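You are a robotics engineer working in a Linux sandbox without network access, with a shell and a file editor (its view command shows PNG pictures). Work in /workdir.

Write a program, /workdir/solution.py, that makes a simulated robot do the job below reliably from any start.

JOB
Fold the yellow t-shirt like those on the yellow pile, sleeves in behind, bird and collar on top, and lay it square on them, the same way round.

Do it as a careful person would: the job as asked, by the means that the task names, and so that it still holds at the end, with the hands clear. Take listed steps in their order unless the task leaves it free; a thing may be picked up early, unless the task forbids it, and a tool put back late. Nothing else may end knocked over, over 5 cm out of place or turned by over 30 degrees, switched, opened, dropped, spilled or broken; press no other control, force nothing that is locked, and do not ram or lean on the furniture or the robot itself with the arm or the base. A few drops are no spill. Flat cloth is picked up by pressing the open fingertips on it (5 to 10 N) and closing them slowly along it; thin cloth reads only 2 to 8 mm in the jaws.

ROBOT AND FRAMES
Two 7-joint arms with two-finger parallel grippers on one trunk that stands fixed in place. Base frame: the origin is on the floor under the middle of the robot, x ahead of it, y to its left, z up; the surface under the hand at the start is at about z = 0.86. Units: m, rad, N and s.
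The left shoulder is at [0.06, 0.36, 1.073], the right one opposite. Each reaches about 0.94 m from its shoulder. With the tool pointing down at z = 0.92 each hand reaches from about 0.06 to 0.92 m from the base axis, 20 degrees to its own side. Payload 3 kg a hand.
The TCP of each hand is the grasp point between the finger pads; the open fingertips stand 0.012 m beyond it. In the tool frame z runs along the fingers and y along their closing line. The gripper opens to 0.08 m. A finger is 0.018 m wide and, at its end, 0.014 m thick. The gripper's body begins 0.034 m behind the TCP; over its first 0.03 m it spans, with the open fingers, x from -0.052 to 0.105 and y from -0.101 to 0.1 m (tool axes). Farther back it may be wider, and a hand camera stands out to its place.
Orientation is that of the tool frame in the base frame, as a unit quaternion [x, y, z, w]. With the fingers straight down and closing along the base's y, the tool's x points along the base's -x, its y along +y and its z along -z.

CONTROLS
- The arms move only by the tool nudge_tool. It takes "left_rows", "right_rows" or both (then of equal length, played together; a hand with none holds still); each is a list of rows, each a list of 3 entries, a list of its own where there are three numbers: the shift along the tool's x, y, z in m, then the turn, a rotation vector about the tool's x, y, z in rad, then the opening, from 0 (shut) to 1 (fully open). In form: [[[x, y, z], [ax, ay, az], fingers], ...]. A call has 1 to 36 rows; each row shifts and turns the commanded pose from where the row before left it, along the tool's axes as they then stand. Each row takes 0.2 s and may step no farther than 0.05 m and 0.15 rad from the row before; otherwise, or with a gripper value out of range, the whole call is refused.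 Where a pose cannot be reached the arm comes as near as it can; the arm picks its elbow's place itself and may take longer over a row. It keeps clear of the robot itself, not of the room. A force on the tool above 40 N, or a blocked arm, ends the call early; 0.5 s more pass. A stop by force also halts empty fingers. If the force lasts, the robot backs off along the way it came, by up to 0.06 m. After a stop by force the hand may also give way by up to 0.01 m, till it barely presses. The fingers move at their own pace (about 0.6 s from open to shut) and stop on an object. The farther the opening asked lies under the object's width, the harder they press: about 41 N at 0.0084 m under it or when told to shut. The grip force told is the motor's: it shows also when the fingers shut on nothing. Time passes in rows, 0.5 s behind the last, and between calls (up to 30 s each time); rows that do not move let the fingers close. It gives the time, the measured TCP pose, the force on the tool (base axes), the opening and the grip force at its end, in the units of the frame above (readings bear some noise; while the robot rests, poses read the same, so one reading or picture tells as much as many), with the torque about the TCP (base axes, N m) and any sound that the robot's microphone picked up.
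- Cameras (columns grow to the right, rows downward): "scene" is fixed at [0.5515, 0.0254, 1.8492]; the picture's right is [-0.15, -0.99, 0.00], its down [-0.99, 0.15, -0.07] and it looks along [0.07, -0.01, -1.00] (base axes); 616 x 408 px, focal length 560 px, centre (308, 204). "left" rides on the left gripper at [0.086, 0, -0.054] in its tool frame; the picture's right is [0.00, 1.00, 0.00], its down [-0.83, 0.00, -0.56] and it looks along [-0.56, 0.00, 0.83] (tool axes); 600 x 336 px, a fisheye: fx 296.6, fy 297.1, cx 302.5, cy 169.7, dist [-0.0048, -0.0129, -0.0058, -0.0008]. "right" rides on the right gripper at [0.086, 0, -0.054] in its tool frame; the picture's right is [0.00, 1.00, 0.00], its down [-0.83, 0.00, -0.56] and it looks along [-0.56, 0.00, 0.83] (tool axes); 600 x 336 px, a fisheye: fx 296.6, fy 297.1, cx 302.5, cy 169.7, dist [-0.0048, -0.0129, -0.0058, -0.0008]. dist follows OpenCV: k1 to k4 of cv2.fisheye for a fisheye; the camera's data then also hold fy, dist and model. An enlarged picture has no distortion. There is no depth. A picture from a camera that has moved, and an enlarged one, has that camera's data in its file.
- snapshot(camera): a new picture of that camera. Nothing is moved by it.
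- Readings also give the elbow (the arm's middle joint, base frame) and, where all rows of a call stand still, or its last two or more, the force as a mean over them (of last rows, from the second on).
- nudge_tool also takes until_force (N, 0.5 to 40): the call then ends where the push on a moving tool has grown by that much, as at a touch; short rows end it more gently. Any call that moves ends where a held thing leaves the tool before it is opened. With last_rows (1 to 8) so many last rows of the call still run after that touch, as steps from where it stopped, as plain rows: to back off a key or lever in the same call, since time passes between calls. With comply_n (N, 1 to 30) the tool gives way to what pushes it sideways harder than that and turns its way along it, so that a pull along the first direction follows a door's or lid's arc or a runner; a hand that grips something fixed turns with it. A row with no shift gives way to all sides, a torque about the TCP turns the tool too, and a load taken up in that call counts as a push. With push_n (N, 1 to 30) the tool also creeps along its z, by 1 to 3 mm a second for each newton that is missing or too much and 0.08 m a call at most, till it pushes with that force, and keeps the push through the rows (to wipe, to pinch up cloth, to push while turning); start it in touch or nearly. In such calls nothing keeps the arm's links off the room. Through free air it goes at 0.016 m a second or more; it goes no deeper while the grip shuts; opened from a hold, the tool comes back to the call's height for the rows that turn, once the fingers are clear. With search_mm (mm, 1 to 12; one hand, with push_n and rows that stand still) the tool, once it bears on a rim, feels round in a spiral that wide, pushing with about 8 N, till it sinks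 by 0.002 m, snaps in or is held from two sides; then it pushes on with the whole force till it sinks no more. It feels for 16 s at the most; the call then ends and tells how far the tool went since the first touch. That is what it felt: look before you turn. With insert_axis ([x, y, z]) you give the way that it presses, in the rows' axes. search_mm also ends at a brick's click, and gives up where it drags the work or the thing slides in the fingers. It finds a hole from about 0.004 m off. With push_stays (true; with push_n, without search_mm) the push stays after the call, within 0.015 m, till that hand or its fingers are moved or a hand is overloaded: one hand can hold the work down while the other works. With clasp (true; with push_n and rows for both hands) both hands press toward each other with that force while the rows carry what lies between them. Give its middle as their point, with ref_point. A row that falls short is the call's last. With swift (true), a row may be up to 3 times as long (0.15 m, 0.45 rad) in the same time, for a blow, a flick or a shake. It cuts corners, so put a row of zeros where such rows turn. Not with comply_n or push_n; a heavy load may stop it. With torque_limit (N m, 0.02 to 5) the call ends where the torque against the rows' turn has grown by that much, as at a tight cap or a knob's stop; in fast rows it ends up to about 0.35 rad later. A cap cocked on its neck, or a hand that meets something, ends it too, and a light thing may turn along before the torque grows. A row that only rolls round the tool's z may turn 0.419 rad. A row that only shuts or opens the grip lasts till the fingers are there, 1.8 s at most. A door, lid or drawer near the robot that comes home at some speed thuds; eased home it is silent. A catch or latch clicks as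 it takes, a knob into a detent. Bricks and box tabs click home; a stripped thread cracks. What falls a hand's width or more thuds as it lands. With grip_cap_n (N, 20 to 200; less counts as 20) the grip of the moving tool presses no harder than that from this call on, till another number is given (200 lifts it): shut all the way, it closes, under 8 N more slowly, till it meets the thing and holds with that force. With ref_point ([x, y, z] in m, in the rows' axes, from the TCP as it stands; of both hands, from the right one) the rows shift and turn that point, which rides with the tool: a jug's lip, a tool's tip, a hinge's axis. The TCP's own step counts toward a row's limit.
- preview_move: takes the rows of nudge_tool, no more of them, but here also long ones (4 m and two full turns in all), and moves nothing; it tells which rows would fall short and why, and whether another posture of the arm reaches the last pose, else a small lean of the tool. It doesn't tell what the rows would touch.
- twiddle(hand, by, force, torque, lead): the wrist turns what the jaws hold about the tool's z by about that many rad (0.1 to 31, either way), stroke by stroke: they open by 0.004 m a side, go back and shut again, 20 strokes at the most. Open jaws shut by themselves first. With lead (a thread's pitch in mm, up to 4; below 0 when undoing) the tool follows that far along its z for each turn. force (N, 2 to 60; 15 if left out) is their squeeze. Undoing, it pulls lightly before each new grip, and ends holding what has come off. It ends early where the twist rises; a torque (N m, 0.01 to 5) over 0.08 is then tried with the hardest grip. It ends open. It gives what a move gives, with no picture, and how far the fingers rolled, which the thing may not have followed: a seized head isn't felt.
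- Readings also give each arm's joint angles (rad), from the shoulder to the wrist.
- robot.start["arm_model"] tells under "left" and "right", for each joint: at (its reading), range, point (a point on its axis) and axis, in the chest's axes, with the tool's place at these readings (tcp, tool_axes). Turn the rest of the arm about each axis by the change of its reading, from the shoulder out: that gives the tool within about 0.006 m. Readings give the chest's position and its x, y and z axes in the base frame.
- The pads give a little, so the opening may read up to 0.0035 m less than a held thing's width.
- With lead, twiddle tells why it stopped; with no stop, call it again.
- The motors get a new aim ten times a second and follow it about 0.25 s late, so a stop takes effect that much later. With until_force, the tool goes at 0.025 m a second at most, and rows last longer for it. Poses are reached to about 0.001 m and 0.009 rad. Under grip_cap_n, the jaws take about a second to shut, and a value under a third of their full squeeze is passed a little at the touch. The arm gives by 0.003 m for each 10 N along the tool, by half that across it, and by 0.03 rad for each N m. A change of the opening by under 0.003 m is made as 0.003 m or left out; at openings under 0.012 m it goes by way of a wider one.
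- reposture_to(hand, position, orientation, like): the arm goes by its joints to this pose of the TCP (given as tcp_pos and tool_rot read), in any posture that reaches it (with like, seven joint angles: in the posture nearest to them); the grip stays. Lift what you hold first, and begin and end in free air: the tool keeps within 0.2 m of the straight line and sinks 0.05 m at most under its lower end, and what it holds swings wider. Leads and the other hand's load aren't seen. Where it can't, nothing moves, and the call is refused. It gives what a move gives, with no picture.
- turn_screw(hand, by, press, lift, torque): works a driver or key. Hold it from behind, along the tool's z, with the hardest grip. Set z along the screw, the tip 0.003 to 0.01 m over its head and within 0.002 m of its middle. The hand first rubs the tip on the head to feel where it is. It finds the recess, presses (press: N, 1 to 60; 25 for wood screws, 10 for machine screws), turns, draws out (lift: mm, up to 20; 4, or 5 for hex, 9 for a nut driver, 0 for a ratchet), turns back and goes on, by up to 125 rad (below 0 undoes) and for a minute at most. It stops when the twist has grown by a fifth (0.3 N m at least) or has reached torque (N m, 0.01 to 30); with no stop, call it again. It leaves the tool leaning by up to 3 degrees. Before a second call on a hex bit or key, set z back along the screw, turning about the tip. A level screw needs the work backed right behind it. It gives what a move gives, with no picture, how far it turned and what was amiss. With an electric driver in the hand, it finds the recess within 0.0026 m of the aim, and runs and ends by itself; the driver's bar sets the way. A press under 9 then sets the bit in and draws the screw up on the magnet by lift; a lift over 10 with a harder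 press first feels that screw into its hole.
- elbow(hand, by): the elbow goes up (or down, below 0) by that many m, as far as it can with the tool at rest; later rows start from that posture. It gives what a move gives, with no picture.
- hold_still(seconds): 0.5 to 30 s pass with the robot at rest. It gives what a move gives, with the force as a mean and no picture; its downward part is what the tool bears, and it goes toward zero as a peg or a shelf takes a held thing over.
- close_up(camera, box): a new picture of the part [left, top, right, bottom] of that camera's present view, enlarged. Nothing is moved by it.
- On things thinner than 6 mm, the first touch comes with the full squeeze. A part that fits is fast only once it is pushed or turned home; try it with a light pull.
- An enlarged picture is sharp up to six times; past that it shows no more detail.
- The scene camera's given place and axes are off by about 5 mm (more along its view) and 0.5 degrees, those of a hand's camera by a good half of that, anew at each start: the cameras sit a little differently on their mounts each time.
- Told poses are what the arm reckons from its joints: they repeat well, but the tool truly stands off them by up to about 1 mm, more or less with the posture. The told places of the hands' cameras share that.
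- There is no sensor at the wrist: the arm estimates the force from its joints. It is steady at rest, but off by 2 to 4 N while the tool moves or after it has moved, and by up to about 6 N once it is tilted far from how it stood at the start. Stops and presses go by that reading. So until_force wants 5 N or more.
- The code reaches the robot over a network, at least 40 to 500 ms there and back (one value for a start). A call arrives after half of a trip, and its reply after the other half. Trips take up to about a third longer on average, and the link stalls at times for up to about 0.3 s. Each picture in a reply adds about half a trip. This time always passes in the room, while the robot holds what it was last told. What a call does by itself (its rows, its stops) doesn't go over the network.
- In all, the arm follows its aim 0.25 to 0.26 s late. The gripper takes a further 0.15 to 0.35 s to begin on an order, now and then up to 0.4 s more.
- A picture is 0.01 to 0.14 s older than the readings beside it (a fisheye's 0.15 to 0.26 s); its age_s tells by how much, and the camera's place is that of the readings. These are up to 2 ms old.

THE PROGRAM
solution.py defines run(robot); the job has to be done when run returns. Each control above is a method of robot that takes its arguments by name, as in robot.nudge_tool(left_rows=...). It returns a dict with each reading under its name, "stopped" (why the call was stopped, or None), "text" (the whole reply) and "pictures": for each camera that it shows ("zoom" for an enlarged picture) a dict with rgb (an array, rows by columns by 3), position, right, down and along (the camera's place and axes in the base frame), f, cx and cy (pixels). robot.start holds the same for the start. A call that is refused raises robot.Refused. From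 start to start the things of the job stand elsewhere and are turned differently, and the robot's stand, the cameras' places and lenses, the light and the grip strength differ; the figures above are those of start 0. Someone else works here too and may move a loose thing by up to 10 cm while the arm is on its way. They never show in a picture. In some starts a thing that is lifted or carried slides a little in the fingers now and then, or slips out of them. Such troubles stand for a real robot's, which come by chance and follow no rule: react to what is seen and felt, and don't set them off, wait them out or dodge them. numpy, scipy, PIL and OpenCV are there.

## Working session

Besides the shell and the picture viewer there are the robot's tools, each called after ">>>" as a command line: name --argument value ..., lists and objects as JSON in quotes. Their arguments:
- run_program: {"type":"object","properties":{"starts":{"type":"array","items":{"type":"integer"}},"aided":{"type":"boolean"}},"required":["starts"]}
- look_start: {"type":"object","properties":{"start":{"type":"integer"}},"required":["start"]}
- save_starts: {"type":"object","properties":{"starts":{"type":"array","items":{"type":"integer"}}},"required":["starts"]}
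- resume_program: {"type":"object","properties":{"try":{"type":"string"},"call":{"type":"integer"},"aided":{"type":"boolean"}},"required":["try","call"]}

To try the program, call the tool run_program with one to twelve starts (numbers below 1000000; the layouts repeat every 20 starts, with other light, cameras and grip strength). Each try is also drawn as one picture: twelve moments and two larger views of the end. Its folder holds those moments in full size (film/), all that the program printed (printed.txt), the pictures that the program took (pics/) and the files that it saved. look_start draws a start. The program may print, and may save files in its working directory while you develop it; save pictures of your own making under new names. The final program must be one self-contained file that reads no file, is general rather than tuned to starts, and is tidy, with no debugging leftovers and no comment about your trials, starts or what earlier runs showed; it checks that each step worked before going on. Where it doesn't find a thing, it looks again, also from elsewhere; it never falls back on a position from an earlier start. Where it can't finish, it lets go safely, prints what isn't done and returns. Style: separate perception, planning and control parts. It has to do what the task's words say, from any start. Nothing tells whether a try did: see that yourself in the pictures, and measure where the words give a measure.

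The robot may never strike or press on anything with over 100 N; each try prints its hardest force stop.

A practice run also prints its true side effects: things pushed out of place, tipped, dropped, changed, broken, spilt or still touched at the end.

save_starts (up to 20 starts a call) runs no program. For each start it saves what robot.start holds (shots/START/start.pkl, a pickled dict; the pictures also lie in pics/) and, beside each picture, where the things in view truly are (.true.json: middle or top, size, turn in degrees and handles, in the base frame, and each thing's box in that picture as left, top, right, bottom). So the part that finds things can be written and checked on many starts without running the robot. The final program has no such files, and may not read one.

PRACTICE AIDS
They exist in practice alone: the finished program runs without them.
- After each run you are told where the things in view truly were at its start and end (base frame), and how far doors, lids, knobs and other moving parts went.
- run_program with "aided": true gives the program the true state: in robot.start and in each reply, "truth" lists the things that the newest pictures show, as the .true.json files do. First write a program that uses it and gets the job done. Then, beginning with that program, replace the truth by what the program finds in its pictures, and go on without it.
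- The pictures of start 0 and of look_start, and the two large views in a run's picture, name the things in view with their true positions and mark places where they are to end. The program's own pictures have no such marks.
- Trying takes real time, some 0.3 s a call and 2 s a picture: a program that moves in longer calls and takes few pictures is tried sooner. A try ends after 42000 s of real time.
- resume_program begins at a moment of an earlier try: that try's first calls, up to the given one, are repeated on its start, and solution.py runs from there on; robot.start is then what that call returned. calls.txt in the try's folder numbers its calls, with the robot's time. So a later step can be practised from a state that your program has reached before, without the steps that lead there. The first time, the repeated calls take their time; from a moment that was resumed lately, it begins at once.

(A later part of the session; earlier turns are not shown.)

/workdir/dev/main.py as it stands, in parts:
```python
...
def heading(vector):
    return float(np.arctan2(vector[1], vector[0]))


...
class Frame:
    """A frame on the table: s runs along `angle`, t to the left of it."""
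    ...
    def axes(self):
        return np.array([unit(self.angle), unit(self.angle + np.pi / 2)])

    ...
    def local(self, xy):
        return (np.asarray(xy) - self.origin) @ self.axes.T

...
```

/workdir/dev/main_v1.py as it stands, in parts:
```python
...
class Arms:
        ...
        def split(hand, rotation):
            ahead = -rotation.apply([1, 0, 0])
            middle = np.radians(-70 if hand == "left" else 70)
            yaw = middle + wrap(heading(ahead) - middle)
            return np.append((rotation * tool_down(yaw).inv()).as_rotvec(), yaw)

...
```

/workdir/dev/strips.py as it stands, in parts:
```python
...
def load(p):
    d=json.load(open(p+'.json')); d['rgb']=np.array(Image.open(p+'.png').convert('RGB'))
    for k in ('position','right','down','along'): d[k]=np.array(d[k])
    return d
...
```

View /tmp/m.png

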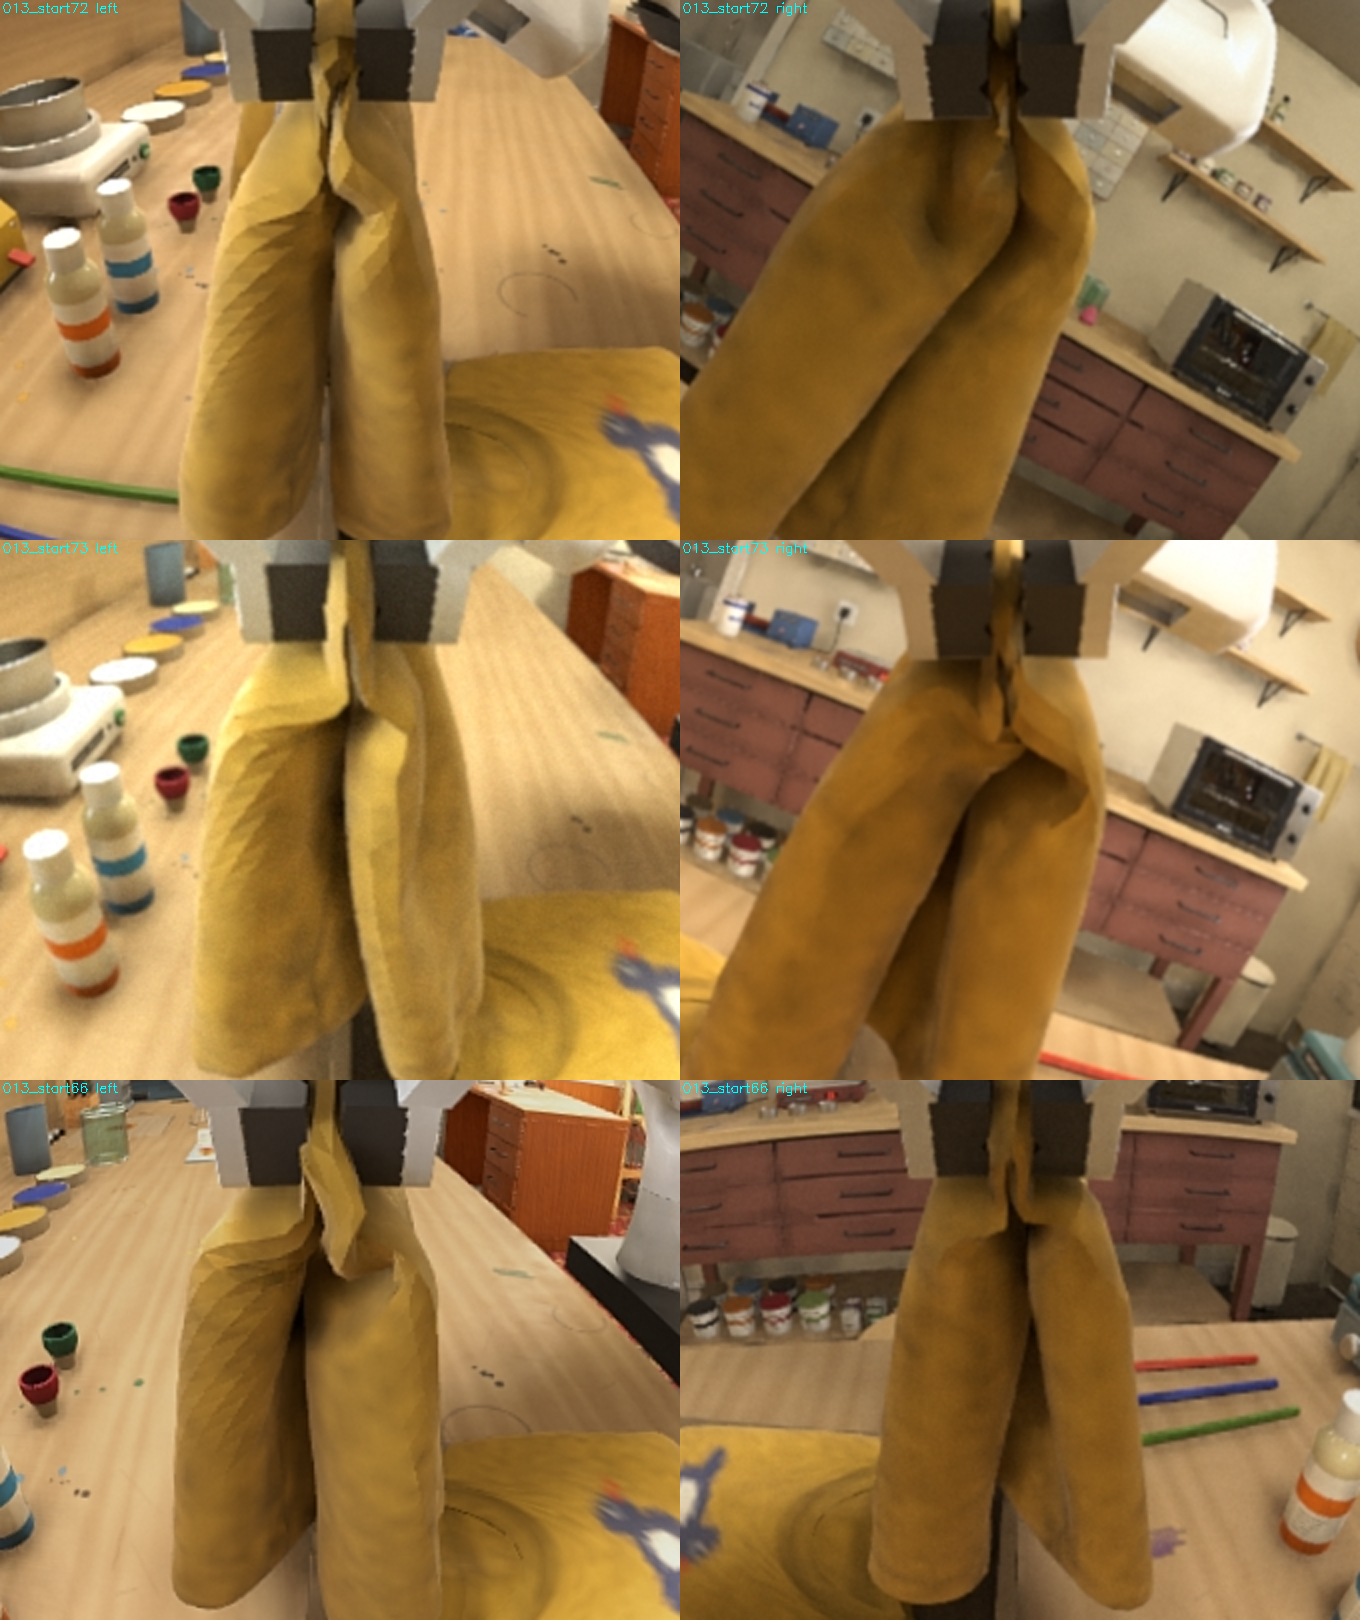

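```bash
cd /workdir && cat > dev/hangtab.py <<'E'
import sys,glob,re,ast,json; sys.path.insert(0,'dev')
import numpy as np, main as M
from scipy.spatial.transform import Rotation
for run in sys.argv[1:]:
  for d in sorted(glob.glob(f'runs/{run}_start*'),key=lambda d:int(d.split('start')[1])):
    L=open(d+'/log.txt').read()
    if '## end' not in L or 'TRUTH' not in L: continue
    n=int(d.split('start')[1])%20
    T=json.load(open(glob.glob(f'shots/{n}/pics/*left.true.json')[0]))['things']+json.load(open(glob.glob(f'shots/{n}/pics/*scene.true.json')[0]))['things']
    pl=max([x for x in T if x['name'].startswith('folded')],key=lambda x:x['centre'][2])
    fr=M.Frame(np.array(pl['centre'][:2]),np.radians(pl['yaw']+90))
    i=L.rfind('## pinched')
    tr=lambda s:[ast.literal_eval(l.strip()[6:]) for l in s.split('\n') if 'TRUTH' in l]
    before=tr(L[:i])[-1]; after=tr(L[i:]); hang=after[1] if after[1]['top_z']>1.0 else after[0]; end=after[-1]
    tl=[]
    for h in ('left','right'):
        f=sorted(glob.glob(d+f'/pics/*_{h}.png'))[L[:i].count("snapshot {'camera': '%s'}"%h)+1]
        J=json.load(open(f[:-4]+'.json')); 
        z=-0.56*np.array(J['down'])+0.83*np.array(J['along']); zl=fr.axes@z[:2]
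        tl+= [np.arctan2(abs(zl[1]),-z[2]),np.arcsin(zl[0])]
    oc=np.array(before['own_corners']); c=np.array(before['corners'])
    gap=np.linalg.norm(oc[0,:2]-oc[1,:2])
    H=np.array(hang['own_corners']); hl=fr.local(H[:,:2]); hc=fr.local(np.array(hang['corners'])[:,:2])
    E=np.array(end['own_corners']); el=fr.local(E[:,:2]); ec=fr.local(np.array(end['corners'])[:,:2])
    mm=lambda a:' '.join('%4d'%round(1000*x) for x in np.ravel(a))
    print(d[5:].replace('_start',' ').ljust(7),'A' if n in (0,2,3,4,5,7,9,10,15,16,19) else 'T','lean/pitch L %.2f %5.2f R %.2f %5.2f'%tuple(tl),'gap',mm([gap]),'| hang t',mm(hl[:2,1]),'s',mm(hl[:2,0]-hc[:,0].min()),'box',mm([hc[:,1].max(),hc[:,1].min()]),'| end t',mm(el[:2,1]),'s',mm(el[:2,0]),'z',mm(E[:2,2]-0.9),'box',mm([ec[:,1].max(),ec[:,1].min()]))
E
python dev/hangtab.py 011 012 013; cat dev/starts.py
```

```text
011 20  A lean/pitch L 0.39  0.00 R 0.42 -0.00 gap   61 | hang t   48  -42 s   27   29 box   76  -62 | end t   45  -56 s   73   77 z   23   23 box   90  -71
011 21  T lean/pitch L 0.40  0.00 R 0.95  0.44 gap   56 | hang t   42  -39 s   30   27 box   70  -75 | end t   58  -42 s   61   66 z   22   15 box   94  -81
011 31  T lean/pitch L 0.41  0.00 R 0.60  0.23 gap   58 | hang t   50  -39 s   28   39 box   69  -68 | end t   59  -41 s   68   68 z   14   21 box   88  -74
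011 32  T lean/pitch L 0.40  0.00 R 0.87  0.41 gap   69 | hang t   40  -35 s   31   40 box   73  -73 | end t   52  -45 s   69   60 z   19   18 box   95  -90
011 33  T lean/pitch L 0.40  0.00 R 0.73  0.33 gap   58 | hang t   25  -29 s   33   46 box   62  -72 | end t   35  -44 s   64   63 z   21   19 box   88  -83
011 34  T lean/pitch L 0.40 -0.00 R 0.56  0.11 gap   51 | hang t   21  -30 s   37   22 box   69  -73 | end t   33  -48 s   77   70 z   21   17 box   84  -82
011 35  A lean/pitch L 0.40  0.00 R 0.75  0.42 gap   65 | hang t   27  -61 s    7   36 box   67  -71 | end t   35  -67 s   72   70 z   17   19 box   88  -85
011 36  A lean/pitch L 0.39 -0.00 R 0.68  0.42 gap   65 | hang t   47  -34 s   26   30 box   82  -65 | end t   54  -48 s   72   73 z   16   16 box   90  -82
011 37  T lean/pitch L 0.41 -0.00 R 0.80  0.40 gap   69 | hang t   24  -50 s    0   27 box   74  -79 | end t   34  -74 s   74   70 z   18   19 box   82  -80
011 38  T lean/pitch L 0.40  0.01 R 0.81  0.46 gap   62 | hang t   38  -15 s    9   26 box   69  -77 | end t   50  -32 s   63   53 z   13   18 box  100  -69
012 29  A lean/pitch L 0.40 -0.00 R 0.61  0.18 gap   76 | hang t   52  -44 s   28   25 box   75  -71 | end t   57  -62 s   73   71 z   17   27 box   86  -81
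012 39  A lean/pitch L 0.41 -0.00 R 0.63  0.22 gap   64 | hang t   25  -42 s   49   41 box   56  -81 | end t   31  -46 s   76   65 z   19   19 box   70  -74
012 40  A lean/pitch L 0.40  0.01 R 0.42  0.00 gap   60 | hang t   46  -38 s   30   28 box   73  -61 | end t   49  -45 s   76   66 z   13   13 box   86  -72
012 41  T lean/pitch L 0.40  0.01 R 0.96  0.44 gap   75 | hang t   40  -40 s   26   31 box   67  -68 | end t   52  -48 s   76   66 z   18   16 box   74  -76
012 42  A lean/pitch L 0.40  0.00 R 0.84  0.61 gap   81 | hang t   64  -48 s   31   40 box   64  -69 | end t   86  -66 s   82   78 z   12   20 box   94  -91
012 43  A lean/pitch L 0.40  0.01 R 0.61  0.11 gap   59 | hang t   46  -45 s   32   38 box   67  -54 | end t   56  -60 s   79   78 z   15   19 box   82  -79
012 46  T lean/pitch L 0.40 -0.01 R 0.43  0.03 gap   79 | hang t   46  -45 s   51   30 box   67  -70 | end t   53  -65 s   71   62 z   14   18 box   88  -90
012 48  T lean/pitch L 0.40  0.00 R 0.98  0.51 gap   73 | hang t   30  -18 s   24   41 box   61  -74 | end t   43  -27 s   66   68 z   17   17 box   90  -82
012 50  A lean/pitch L 0.40 -0.01 R 0.41  0.01 gap   70 | hang t   36  -37 s   63   61 box   66  -66 | end t   43  -45 s   77   75 z   18   16 box   73  -77
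012 51  T lean/pitch L 0.41  0.00 R 0.62  0.24 gap   80 | hang t   45  -53 s   31   49 box   69  -73 | end t   53  -71 s   72   72 z   18   15 box   85  -90
012 52  T lean/pitch L 0.41 -0.00 R 0.91  0.44 gap   75 | hang t   50  -47 s   34   34 box   77  -67 | end t   60  -56 s   68   70 z   15   12 box   72  -84
012 58  T lean/pitch L 0.40  0.00 R 0.83  0.48 gap   59 | hang t   38  -35 s   35   37 box   64  -70 | end t   46  -48 s   75   73 z   16   17 box   75  -80
013 60  A lean/pitch L 0.40  0.00 R 0.40  0.00 gap   84 | hang t   49  -32 s   51   32 box   74  -60 | end t   50  -44 s   73   73 z   17   20 box   80  -79
013 61  T lean/pitch L 0.41  0.01 R 0.93  0.43 gap   76 | hang t   29  -40 s   19   28 box   66  -75 | end t   42  -43 s   67   60 z   20   17 box   97  -80
013 62  A lean/pitch L 0.40 -0.00 R 0.84  0.61 gap   64 | hang t   43  -43 s   33   31 box   77  -81 | end t   54  -52 s   75   78 z   18   18 box   89  -82
013 64  A lean/pitch L 0.40 -0.00 R 0.48  0.07 gap   69 | hang t   31  -27 s   24   20 box   70  -66 | end t   37  -41 s   73   63 z   15   25 box   80  -76
013 65  A lean/pitch L 0.40  0.00 R 0.66  0.44 gap   53 | hang t   30  -36 s   25   20 box   65  -76 | end t   25  -46 s   76   75 z   22   21 box   76  -74
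013 66  T lean/pitch L 0.40 -0.00 R 0.42  0.02 gap   77 | hang t   57  -41 s   35   33 box   70  -64 | end t   65  -43 s   77   73 z   19   17 box   84  -78
013 67  A lean/pitch L 0.40 -0.00 R 0.65  0.39 gap   57 | hang t   44  -42 s   24   29 box   78  -62 | end t   51  -59 s   76   77 z   16   23 box   84  -81
013 70  A lean/pitch L 0.40  0.01 R 0.40  0.01 gap   70 | hang t   48  -36 s   30   21 box   75  -70 | end t   49  -45 s   76   75 z   19   15 box   85  -76
013 72  T lean/pitch L 0.40  0.00 R 0.89  0.44 gap   62 | hang t   49  -52 s   35   31 box   80  -70 | end t   63  -80 s   72   64 z   15   23 box  100  -89
013 73  T lean/pitch L 0.40 -0.00 R 0.75  0.34 gap   75 | hang t   25  -51 s   18   27 box   64  -66 | end t   31 -111 s   65   26 z   18  -25 box   88  -78
013 74  T lean/pitch L 0.41  0.01 R 0.55  0.10 gap   65 | hang t   46  -32 s   37   35 box   64  -63 | end t   60  -33 s   70   66 z   15   15 box   85  -80
013 77  T lean/pitch L 0.41  0.00 R 0.81  0.41 gap   75 | hang t   46  -28 s   31   17 box   62  -74 | end t   61  -38 s   72   65 z   15   15 box   78  -89
_PILES = {0: [0.587, 0.285, -0.332], 1: [0.591, 0.331, 0.087], 2: [0.587, 0.3, 0.419], 3: [0.591, 0.313, -0.209], 4: [0.602, 0.254, -0.157], 5: [0.582, 0.248, 0.366], 6: [0.578, 0.255, -0.14], 7: [0.583, 0.246, 0.297], 8: [0.598, 0.319, 0.174], 9: [0.563, 0.301, 0.017], 10: [0.552, 0.231, 0.017], 11: [0.546, 0.288, 0.174], 12: [0.582, 0.321, 0.14], 13: [0.607, 0.281, 0.07], 14: [0.582, 0.302, -0.157], 15: [0.59, 0.273, 0.227], 16: [0.592, 0.249, 0.297], 17: [0.597, 0.293, 0.14], 18: [0.577, 0.3, 0.244], 19: [0.581, 0.275, 0.052]}
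```

```bash
cd /workdir && cat > dev/endtab.py <<'E'
import sys,glob,re,ast,json; sys.path.insert(0,'dev')
import numpy as np, main as M
R=[]
for run in sys.argv[1:]:
  for d in sorted(glob.glob(f'runs/{run}_start*'),key=lambda d:int(d.split('start')[1])):
    L=open(d+'/log.txt').read()
    if '## end' not in L or 'TRUTH' not in L: continue
    n=int(d.split('start')[1])%20
    T=json.load(open(glob.glob(f'shots/{n}/pics/*left.true.json')[0]))['things']+json.load(open(glob.glob(f'shots/{n}/pics/*scene.true.json')[0]))['things']
    pl=max([x for x in T if x['name'].startswith('folded')],key=lambda x:x['centre'][2])
    fr=M.Frame(np.array(pl['centre'][:2]),np.radians(pl['yaw']+90))
    i=L.rfind('## pinched')
    tr=lambda s:[ast.literal_eval(l.strip()[6:]) for l in s.split('\n') if 'TRUTH' in l]
    before=tr(L[:i])[-1]; end=tr(L[i:])[-1]
    c=np.array(before['corners'])[:,:2]; nk=np.array(before['neck'][:2]); oc=np.array(before['own_corners'])[:,:2]
    o=np.argsort(np.linalg.norm(c-nk,axis=1)); top,hem=c[o[:2]],c[o[2:]]
    sf=M.Frame(hem.mean(0),M.heading(top.mean(0)-hem.mean(0)))
    tt=np.sort(sf.local(top)[:,1])[::-1]-sf.local(nk)[1]; ht=np.sort(sf.local(hem)[:,1])[::-1]; flap=np.abs(ht-sf.local(oc[:2])[:,1])
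    ec=fr.local(np.array(end['corners'])[:,:2]); en=fr.local(end['neck'][:2])
    o=np.argsort(-ec[:,0]); et=np.sort(ec[o[:2],1])[::-1]; ew=np.sort(ec[o[2:],1])[::-1]
    mm=lambda a:' '.join('%4d'%round(1000*x) for x in np.ravel(a))
    A=n in (0,2,3,4,5,7,9,10,15,16,19)
    print(d[5:].replace('_start',' ').ljust(7),'A' if A else 'T','strip top from neck',mm(tt),'hem w',mm([ht[0]-ht[1]]),'flaps',mm(flap),'| end neck',mm(en),'top',mm(et),'waist',mm(ew),'s',mm([ec[o[2:],0].mean()]))
    R.append([A,*tt,ht[0]-ht[1],*flap,*en,*et,*ew])
R=np.array(R)
for A in (1,0): print('AT'[1-A],'mean',mm(R[R[:,0]==A,1:].mean(0)),'\n  sd  ',mm(R[R[:,0]==A,1:].std(0)))
E
python dev/endtab.py 011 012 013
```

```text
011 20  A strip top from neck   67  -73 hem w  142 flaps   57   24 | end neck   77    7 top   90  -71 waist   67  -65 s  -86
011 21  T strip top from neck   65  -72 hem w  145 flaps   38   51 | end neck   82   10 top   94  -81 waist   74  -64 s  -82
011 31  T strip top from neck   65  -76 hem w  151 flaps   44   49 | end neck   80   13 top   88  -74 waist   72  -72 s  -79
011 32  T strip top from neck   69  -83 hem w  158 flaps   40   49 | end neck   79   18 top   95  -90 waist   81  -75 s  -81
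011 33  T strip top from neck   69  -79 hem w  151 flaps   43   50 | end neck   81    3 top   88  -83 waist   79  -69 s  -81
011 34  T strip top from neck   65  -75 hem w  149 flaps   50   49 | end neck   77    8 top   84  -82 waist   75  -65 s  -81
011 35  A strip top from neck   66  -75 hem w  146 flaps   51   30 | end neck   76    7 top   88  -85 waist   75  -65 s  -82
011 36  A strip top from neck   64  -77 hem w  155 flaps   49   41 | end neck   73    6 top   90  -82 waist   74  -66 s  -85
011 37  T strip top from neck   63  -76 hem w  157 flaps   41   47 | end neck   77    6 top   82  -80 waist   80  -69 s  -80
011 38  T strip top from neck   67  -83 hem w  152 flaps   41   49 | end neck   83   16 top  100  -69 waist   83  -68 s  -84
012 29  A strip top from neck   68  -45 hem w  158 flaps   40   42 | end neck   80    0 top   86  -81 waist   71  -71 s  -82
012 39  A strip top from neck   61  -65 hem w  150 flaps   39   48 | end neck   77   -7 top   70  -74 waist   65  -72 s  -82
012 40  A strip top from neck   60  -65 hem w  151 flaps   43   48 | end neck   81   12 top   86  -72 waist   60  -69 s  -79
012 41  T strip top from neck   59  -63 hem w  160 flaps   44   42 | end neck   84    7 top   74  -76 waist   74  -72 s  -82
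012 42  A strip top from neck   60  -55 hem w  162 flaps   40   41 | end neck   78   -3 top   94  -91 waist   66  -72 s  -82
012 43  A strip top from neck   60  -62 hem w  154 flaps   51   44 | end neck   76    4 top   82  -79 waist   62  -69 s  -82
012 46  T strip top from neck   57  -65 hem w  159 flaps   39   41 | end neck   75   11 top   88  -90 waist   71  -69 s  -88
012 48  T strip top from neck   46  -68 hem w  159 flaps   38   48 | end neck   84    4 top   90  -82 waist   74  -65 s  -81
012 50  A strip top from neck   64  -65 hem w  151 flaps   40   41 | end neck   77   -8 top   73  -76 waist   63  -77 s  -83
012 51  T strip top from neck   46  -72 hem w  159 flaps   38   41 | end neck   87    4 top   85  -90 waist   74  -73 s  -78
012 52  T strip top from neck   44  -67 hem w  161 flaps   37   48 | end neck   77    5 top   72  -84 waist   72  -67 s  -81
012 58  T strip top from neck   46  -69 hem w  151 flaps   45   47 | end neck   79    3 top   75  -80 waist   69  -68 s  -81
013 60  A strip top from neck   65  -73 hem w  167 flaps   37   46 | end neck   76    7 top   80  -79 waist   73  -75 s  -87
013 61  T strip top from neck   66  -75 hem w  159 flaps   43   41 | end neck   86    8 top   97  -78 waist   71  -80 s  -85
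013 62  A strip top from neck   69  -65 hem w  161 flaps   49   47 | end neck   77    2 top   89  -82 waist   73  -69 s  -85
013 64  A strip top from neck   65  -71 hem w  159 flaps   40   50 | end neck   75   -1 top   80  -76 waist   75  -72 s  -86
013 65  A strip top from neck   65  -75 hem w  151 flaps   50   48 | end neck   75    5 top   76  -74 waist   71  -66 s  -86
013 66  T strip top from neck   67  -74 hem w  159 flaps   40   42 | end neck   75    3 top   84  -78 waist   74  -72 s  -82
013 67  A strip top from neck   64  -74 hem w  149 flaps   51   41 | end neck   78    6 top   84  -81 waist   67  -62 s  -88
013 70  A strip top from neck   65  -47 hem w  160 flaps   45   45 | end neck   79   -1 top   85  -76 waist   71  -76 s  -84
013 72  T strip top from neck   45  -69 hem w  159 flaps   48   49 | end neck   81   21 top  100  -89 waist   68  -62 s  -86
013 73  T strip top from neck   65  -71 hem w  158 flaps   40   43 | end neck   75   10 top   88  -77 waist   70  -78 s  -82
013 74  T strip top from neck   68  -69 hem w  156 flaps   40   52 | end neck   84    4 top   85  -80 waist   72  -71 s  -83
013 77  T strip top from neck   67  -67 hem w  165 flaps   40   50 | end neck   82   -4 top   78  -89 waist   73  -66 s  -84
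A mean   64  -66  154   45   42   77    2   84  -79   69  -70 
  sd      3   10    6    6    7    2    6    6    5    5    4
T mean   60  -72  156   42   47   80    8   87  -82   74  -70 
  sd      9    6    5    3    4    4    6    8    6    4    5
```

```bash
cd /workdir && ls runs | sed 's/_start.*//' | uniq -c; head -c 3500 dev/e3.py; echo; echo ------; head -c 2500 dev/e2.py
```

```text
      1 002
      1 003
      4 004
      5 005
      6 006
     12 007
     10 008
      8 009
     10 010
     12 011
     12 012
     12 013
def run(robot):
    try: main(robot)
    except SystemExit: print('abort')
def survey(b):
    r=b.r
    def lim(tag):
        p,R=b.pose('left')
        rows=[[R.inv().apply([0,-0.01,0]).tolist(),[0,0,0],0.4]]*30
        t=r.preview_move(left_rows=rows)['text']
        print('   PREV',tag,t[:160].replace('\n',' | '))
    for lyaw,lean in ((0,0),(0,0.35),(-np.pi,0.35),(-np.pi,0.6)):
        b.go({'left':[([0.48,0.05,0.93],down(lyaw/2),0.4),(None,down(lyaw,[0,-lean,0]),0.4)],'right':[([0.78,-0.1,0.93],down(0),0.4),(None,None,None)]},tag='pose')
        lim('yaw %.1f lean %.2f'%(lyaw,lean))
    b.go({'left':[([0.48,0.05,0.93],down(-1.5),0.4),(None,down(0),None)]})
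    for k in range(3):
        b.last=r.elbow(hand='right',by=-0.03); print(b.last['right_elbow'],b.last['right_joint angles']); lim('relbow%d'%k)
    for k in range(2):
        b.last=r.elbow(hand='left',by=-0.08); print(b.last['left_elbow'],b.last['left_joint angles']); lim('lelbow%d'%k)
    b.go({'left':[([0.48,-0.25,0.93],None,None)]},step=0.01,tag='push'); print(b.last['left_joint angles'],b.last['right_joint angles'])
    b.snap('s')
def gaps(b):
    for ang in (-90,-60,-45,-120,-135):
      for lean in (0,0.25):
        a=np.radians(ang); d=unit(a); n=np.cross(Z,d); c=np.array([0.6,-0.1,0.95])
        def at(g): return {'left':[(c-g/2*d,down(a,-lean*n),0.4)],'right':[(c+g/2*d,down(a+np.pi,lean*n),0.4)]}
        b.go(at(0.3),tag='wide'); b.go(at(0.06),step=0.005,tag='ang %d lean %.2f'%(ang,lean))
        print('GAP',ang,lean,np.linalg.norm(b.pose('left')[0]-b.pose('right')[0]),b.last['left_joint angles'],b.last['right_joint angles'])
def main(robot):
    b=Bot(robot)
    V={0.4826:'survey',0.4643:'gaps',0.5423:'high',0.568:'low',0.5502:'low_wide',0.5634:'low_drag'}[robot.start['left_tcp_pos'][0]]
    print(V)
    if V=='survey': return survey(b)
    if V=='gaps': return gaps(b)
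    sh=b.shirt(); pile=max((t for t in b.truth if t['name'].startswith('folded')),key=lambda t:t['centre'][2])
    c=np.array(sh['own_corners']); hm=(c[0]+c[1])/2; u=np.array(sh['neck'])-hm; u[2]=0; u/=np.linalg.norm(u)
    far=u[0]>0; a=u if far else -u; yaw=np.arctan2(a[1],a[0]); v=unit(yaw+np.pi/2)
    hem=hm+0.02*u+0.081*v; sho=hm+0.315*u+0.081*v
    P={'left':hem if far else sho,'right':sho if far else hem}
    b.pinch(P,{h:down(yaw) for h in HANDS})
    half=0.295/2; c0=(hem+sho)/2
    def line(cx,cy,z,ang,o=None,zhem=None,xhem=None):
        d={'left':(np.array([cx,cy,z])-half*unit(ang),down(ang),o),'right':(np.array([cx,cy,z])+half*unit(ang),down(ang),o)}
        if zhem: d['left' if far else 'right'][0][[0,2]]=xhem,zhem
        return d
    def seq(L): return {h:[l[h] for l in L] for h in HANDS}
    E=-np.pi/2; yc=-0.13; x0=0.42
    L=[line(c0[0]-0.005,c0[1],0.93,yaw),line(c0[0]-0.03,-0.13,1.08,yaw-0.1)]
    for k in np.linspace(0,1,5)[1:]: L.append(line(c0[0]-0.04+(x0-c0[0]+0.04)*k,-0.13+(yc+0.13)*k,1.16+0.02*k if k>0.3 else 1.15,yaw-0.1+(E-yaw+0.1)*k))
    b.go(seq(L),step=[0.02,0.035,0.04,0.04,0.04,0.04],tag='lift')
    xe=0.735
    b.go(seq([line(0.47,yc,1.15,E),line(0.70,yc,0.905,E),line(xe,yc,0.884,E)]),step=[0.02,0.03,0.02],tag='lay')
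    b.go(seq([line(xe,yc,0.884,E,0.4)]*3+[line(xe+0.015,yc,0.91,E),line(xe,yc,0.98,E)]),step=[0.02]*4+[0.04],tag='release')
    b.look('a')
    sh=b.shirt(); c=np.array(sh['own_corners']); x1=xe+0.016; x2=sh['neck'][0]-0.081
    s=-1 if far else 1
    yhem=(c[0][1]+c[1][1])/2; yc=yhem+s*(0.02+0.145); half=0.145
    print('line2',x2,yc)
    l=line(x2,yc,0
------
def run(robot):
    try: main(robot)
    except SystemExit: print('abort')
def main(robot):
    b=Bot(robot)
    sh=b.shirt()
    c=np.array(sh['own_corners']); hm=(c[0]+c[1])/2; u=np.array(sh['neck'])-hm; u[2]=0; u/=np.linalg.norm(u)
    far=u[0]>0; a=u if far else -u; yaw=np.arctan2(a[1],a[0]); v=unit(yaw+np.pi/2)
    variant={0.4826:'i',0.4643:'i',0.5259:'ii',0.5423:'ii'}[robot.start['left_tcp_pos'][0]]
    print(variant,far)
    hem=hm+0.02*u+0.081*v; sho=hm+0.315*u+0.081*v
    P={'left':hem if far else sho,'right':sho if far else hem}
    b.pinch(P,{h:down(yaw) for h in HANDS})
    b.snap('a_l','left'); b.snap('a_r','right')
    half=0.295/2; c0=(hem+sho)/2
    def line(cx,cy,z,ang,o=None):
        return {'left':(np.array([cx,cy,z])-half*unit(ang),down(ang),o),'right':(np.array([cx,cy,z])+half*unit(ang),down(ang),o)}
    def seq(L): return {h:[l[h] for l in L] for h in HANDS}
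    E=-np.pi/2; yc=-0.15
    x0=0.44 if variant=='i' else 0.66
    L=[line(c0[0]-0.005,c0[1],0.93,yaw),line(c0[0]-0.03,-0.13,1.08,yaw-0.1)]
    for k in np.linspace(0,1,5)[1:]: L.append(line(c0[0]-0.04+(x0-c0[0]+0.04)*k,-0.13+(yc+0.13)*k,1.16+0.02*k if k>0.3 else 1.15,yaw-0.1+(E-yaw+0.1)*k))
    b.go(seq(L),step=[0.02,0.035,0.04,0.04,0.04,0.04],tag='lift')
    b.snap('b_l','left'); b.snap('b_r','right')
    if variant=='i':
        L=[line(0.68,yc,0.905,E),line(0.72,yc,0.885,E),line(0.73,yc,0.882,E)]; s=1
    else:
        L=[line(0.70,yc,1.145,E),line(0.48,yc,0.91,E),line(0.45,yc,0.885,E)]; s=-1
    b.go(seq(L),step=[0.03,0.03,0.02],tag='lay')
    b.snap('c_l','left'); b.snap('c_r','right')
    xe=L[-1]['left'][0][0]
    b.go(seq([line(xe,yc,0.884,E,0.4)]*4+[line(xe+s*0.02,yc,0.91,E),line(xe+s*0.02,yc,0.98,E)]),step=0.02,tag='release')
    b.look('d'); b.snap('d_s',top=True)
    if variant=='i' and far:
        for lean in (0,0.2):
          for gap in (0.2,0.16,0.14,0.12,0.10):
            b.go({'left':[([0.52,0.1+gap/2,1.05],down(-np.pi/2,[-lean,0,0]),0.4)],'right':[([0.52,0.1-gap/2,1.05],down(np.pi/2,[lean,0,0]),0.4)]},tag='gap %.2f %.2f'%(gap,lean))
```

```bash
cd /workdir && grep -h GAP runs/00[45]*/printed.txt runs/00[45]*/log.txt 2>/dev/null | cut -c1-60; for r in 007 008 009 010; do f=$(ls -d runs/${r}_* | head -1); echo $r; grep -n "_VARIANTS *=" -A6 $f/solution.py | cut -c1-400 | head -12; done
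```

```text
GAP -90 0 0.10350473419124363 [-0.276, 1.049, 1.3, 1.6, -1.0
GAP -90 0.25 0.07571221830061513 [-0.393, 1.119, 1.34, 1.705
GAP -60 0 0.10345921901889654 [-0.264, 0.953, 1.244, 1.677, 
GAP -60 0.25 0.07457519694911974 [-0.384, 0.969, 1.267, 1.83
GAP -45 0 0.16826271125831777 [-0.351, 0.864, 1.278, 1.834, 
GAP -45 0.25 0.0749569209613095 [-0.342, 0.887, 1.22, 1.862,
GAP -120 0 0.10341397391068582 [-0.201, 1.093, 1.269, 1.456,
GAP -120 0.25 0.07568969546774516 [-0.298, 1.201, 1.354, 1.4
GAP -135 0 0.10417259716451346 [-0.155, 1.124, 1.272, 1.386,
GAP -135 0.25 0.07495552014361583 [-0.213, 1.222, 1.342, 1.3
007
583:_VARIANTS = {2: dict(SIDE_PINCH=0.022), 6: dict(SIDE_PINCH=0.022), 3: dict(HALF_HEM=0.08, HALF_TOP=0.066), 8: dict(HALF_HEM=0.08, HALF_TOP=0.066),
584- 4: dict(HALF_HEM=0.07, HALF_TOP=0.07), 5: dict(SIDE_PINCH=0.045), 7: dict(STRIP_PINCH=0.036), 10: dict(STRIP_INSET=0.014), 12: dict(INSET=0.035, DRAG=0.015)}
585-
586-
587-# ======== development wrapper
588-import time as _time, traceback as _tb
589-_log = None
008
586:_VARIANTS = {0: dict(), 1: dict(), 3: dict(MARGIN=0.04), 8: dict(MARGIN=0.04), 4: dict(ARC=1.4), 12: dict(ARC=1.4), 5: dict(ARC=1.4, MARGIN=0.04), 17: dict(ARC=1.4, MARGIN=0.04),
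587- 7: dict(STRIP_PINCH=0.062), 6: dict(STRIP_PINCH=0.062)}
588-
589-
590-# ======== development wrapper
591-import time as _time, traceback as _tb
592-_log = None
009
595:_VARIANTS = {0: dict(SCAN=True), 1: dict(SCAN=True), 4: dict(), 12: dict(), 5: dict(HANG_LEAN=0.42), 17: dict(HANG_LEAN=0.42),
596- 7: dict(HANG_LEAN=0.3, HANG_SPAN=-0.03), 8: dict(HANG_LEAN=0.3, HANG_SPAN=-0.03)}
597-
598-
599-# ======== development wrapper
600-import time as _time, traceback as _tb
601-_log = None
010
816:_VARIANTS = {'all': dict(DRY=[0,0.0])}
817-
818-
819-# ======== development wrapper
820-import time as _time, traceback as _tb, re as _re
821-_log = None
822-_count = {}
```

```bash
cd /workdir && for r in 007 008 009; do f=$(ls -d runs/${r}_* | head -1); grep -n "^STRIP_INSET\|^HANG_\|^STRIP_PINCH\|^HALF_" $f/solution.py; done; grep -n "SCAN" -A14 runs/009_start0/solution.py | head -40; for d in runs/009_start0 runs/009_start1; do grep -h "scan\|SCAN" $d/log.txt $d/printed.txt | cut -c1-260; done
```

```text
301:STRIP_PINCH = 0.05          # and of the strip with its sides folded under
303:HALF_HEM, HALF_TOP = 0.076, 0.072
306:STRIP_INSET = 0.022
301:STRIP_PINCH = 0.05          # and of the strip with its sides folded under
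303:HALF_HEM, HALF_TOP = 0.076, 0.072
306:STRIP_INSET = 0.015
301:STRIP_PINCH = 0.05          # and of the strip with its sides folded under
303:HALF_HEM, HALF_TOP = 0.076, 0.072
306:STRIP_INSET = 0.015
308:HANG_PITCH, HANG_LEAN, HANG_SPAN, END_LEAN, END_PITCH = 0.0, 0.2, 0.0, 0.22, 0.42
595:_VARIANTS = {0: dict(SCAN=True), 1: dict(SCAN=True), 4: dict(), 12: dict(), 5: dict(HANG_LEAN=0.42), 17: dict(HANG_LEAN=0.42),
596- 7: dict(HANG_LEAN=0.3, HANG_SPAN=-0.03), 8: dict(HANG_LEAN=0.3, HANG_SPAN=-0.03)}
597-
598-
599-# ======== development wrapper
600-import time as _time, traceback as _tb
601-_log = None
602-def note(*things):
603-    with np.printoptions(precision=3, suppress=True, legacy='1.25'):
604-        import re
605-        print('##', re.sub(r'(\d\.\d{3})\d+', r'\1', ' '.join(str(t) for t in things)), file=_log, flush=True)
606-class _Proxy:
607-    def __init__(s, r): s._r = r; s.start = r.start; s.Refused = r.Refused; s.t0 = _time.time(); s.n = 0
608-    def __getattr__(s, name):
609-        f = getattr(s._r, name)
--
650:SCAN = False
651-def _scan(self, hold):
652:    if not SCAN or hold.span > 0.2: return
653-    a = self.arms; last = hold
654-    for pitch, lean, span in ((0.45, 0.2, 0), (0, 0.2, 0), (-0.3, 0.2, 0), (0, 0.2, 0), (0, 0.45, 0), (0, 0.3, -0.03), (0, 0.2, 0.004), (0, 0.2, 0)):
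655-        nxt = replace(hold, pitch=pitch, lean=lean, span=hold.span + span)
656-        a.follow([last, nxt], 0.02); last = nxt
657-        r = a.robot.snapshot(camera='left'); _save(r['pictures']['left'], 'scan')
658-        t = [t for t in r['truth'] if t['name'] == 'yellow t-shirt'][0]
659-        f = Frame(hold.centre, hold.angle + np.pi / 2)
660-        note('scan', pitch, lean, span, np.round(1000 * f.local(np.array(t['own_corners'] + [t['neck']] + t['corners'])[:, :2])).astype(int).tolist())
661-    a.follow([last, hold], 0.02)
662-Folder.scan = _scan
663-if hasattr(Folder, 'peek'): Folder.peek = _peek
664-_real_run = run
665-def run(robot):
666-    global _log
## variant 0 {'SCAN': True}
## scan 0.45 0.2 0 [[1, 44], [-1, -48], [12, 18], [-7, -11], [30, 24], [-20, -77], [40, -69], [47, 89], [-26, 73]]
## scan 0 0.2 0 [[-6, 43], [-9, -50], [6, 14], [-14, -14], [22, 21], [-35, -73], [41, -58], [38, 86], [-38, 68]]
## scan -0.3 0.2 0 [[-9, 48], [-12, -53], [6, 13], [-14, -14], [21, 17], [-42, -71], [38, -65], [30, 84], [-42, 66]]
## scan 0 0.2 0 [[-3, 46], [-5, -55], [9, 13], [-9, -14], [25, 20], [-34, -76], [34, -74], [36, 88], [-34, 70]]
## scan 0 0.45 0 [[-4, 30], [-8, -47], [5, 15], [-18, -14], [14, 25], [-35, -68], [33, -66], [49, 78], [-8, 78]]
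## scan 0 0.3 -0.03 [[-4, 28], [-4, -47], [5, 15], [-23, -16], [25, 17], [-32, -65], [34, -68], [47, 77], [-28, 57]]
## scan 0 0.2 0.004 [[-2, 50], [-9, -57], [7, 7], [-9, -11], [24, 20], [-38, -78], [33, -76], [26, 98], [-29, 73]]
## scan 0 0.2 0 [[-2, 51], [-6, -57], [7, 8], [-9, -11], [25, 21], [-35, -77], [35, -75], [26, 98], [-34, 70]]
## variant 1 {'SCAN': True}
## scan 0.45 0.2 0 [[-8, 34], [-13, -34], [-5, 10], [17, -16], [34, -7], [-45, -61], [72, -65], [41, 69], [-22, 75]]
## scan 0 0.2 0 [[-16, 33], [-29, -33], [-13, 7], [8, -18], [15, -12], [-37, 70], [-54, -65], [55, -63], [30, 64]]
## scan -0.3 0.2 0 [[-18, 36], [-35, -35], [-14, 5], [5, -18], [10, -13], [-47, 66], [-62, -63], [48, -65], [25, 63]]
## scan 0 0.2 0 [[-13, 37], [-26, -35], [-10, 6], [9, -17], [20, -13], [-39, 69], [-54, -66], [63, -62], [31, 63]]
## scan 0 0.45 0 [[-15, 31], [-32, -32], [-11, 8], [7, -18], [12, -13], [-56, -64], [55, -59], [36, 58], [-29, 64]]
## scan 0 0.3 -0.03 [[-14, 28], [-35, -29], [-13, 7], [14, -19], [21, -15], [-28, 61], [-52, -64], [58, -45], [37, 54]]
## scan 0 0.2 0.004 [[-10, 42], [-26, -33], [-10, 9], [13, -6], [23, -10], [-37, 70], [-55, -61], [63, -62], [34, 66]]
## scan 0 0.2 0 [[-12, 40], [-23, -36], [-10, 7], [14, -8], [22, -13], [-40, 68], [-52, -64], [66, -62], [27, 71]]
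```

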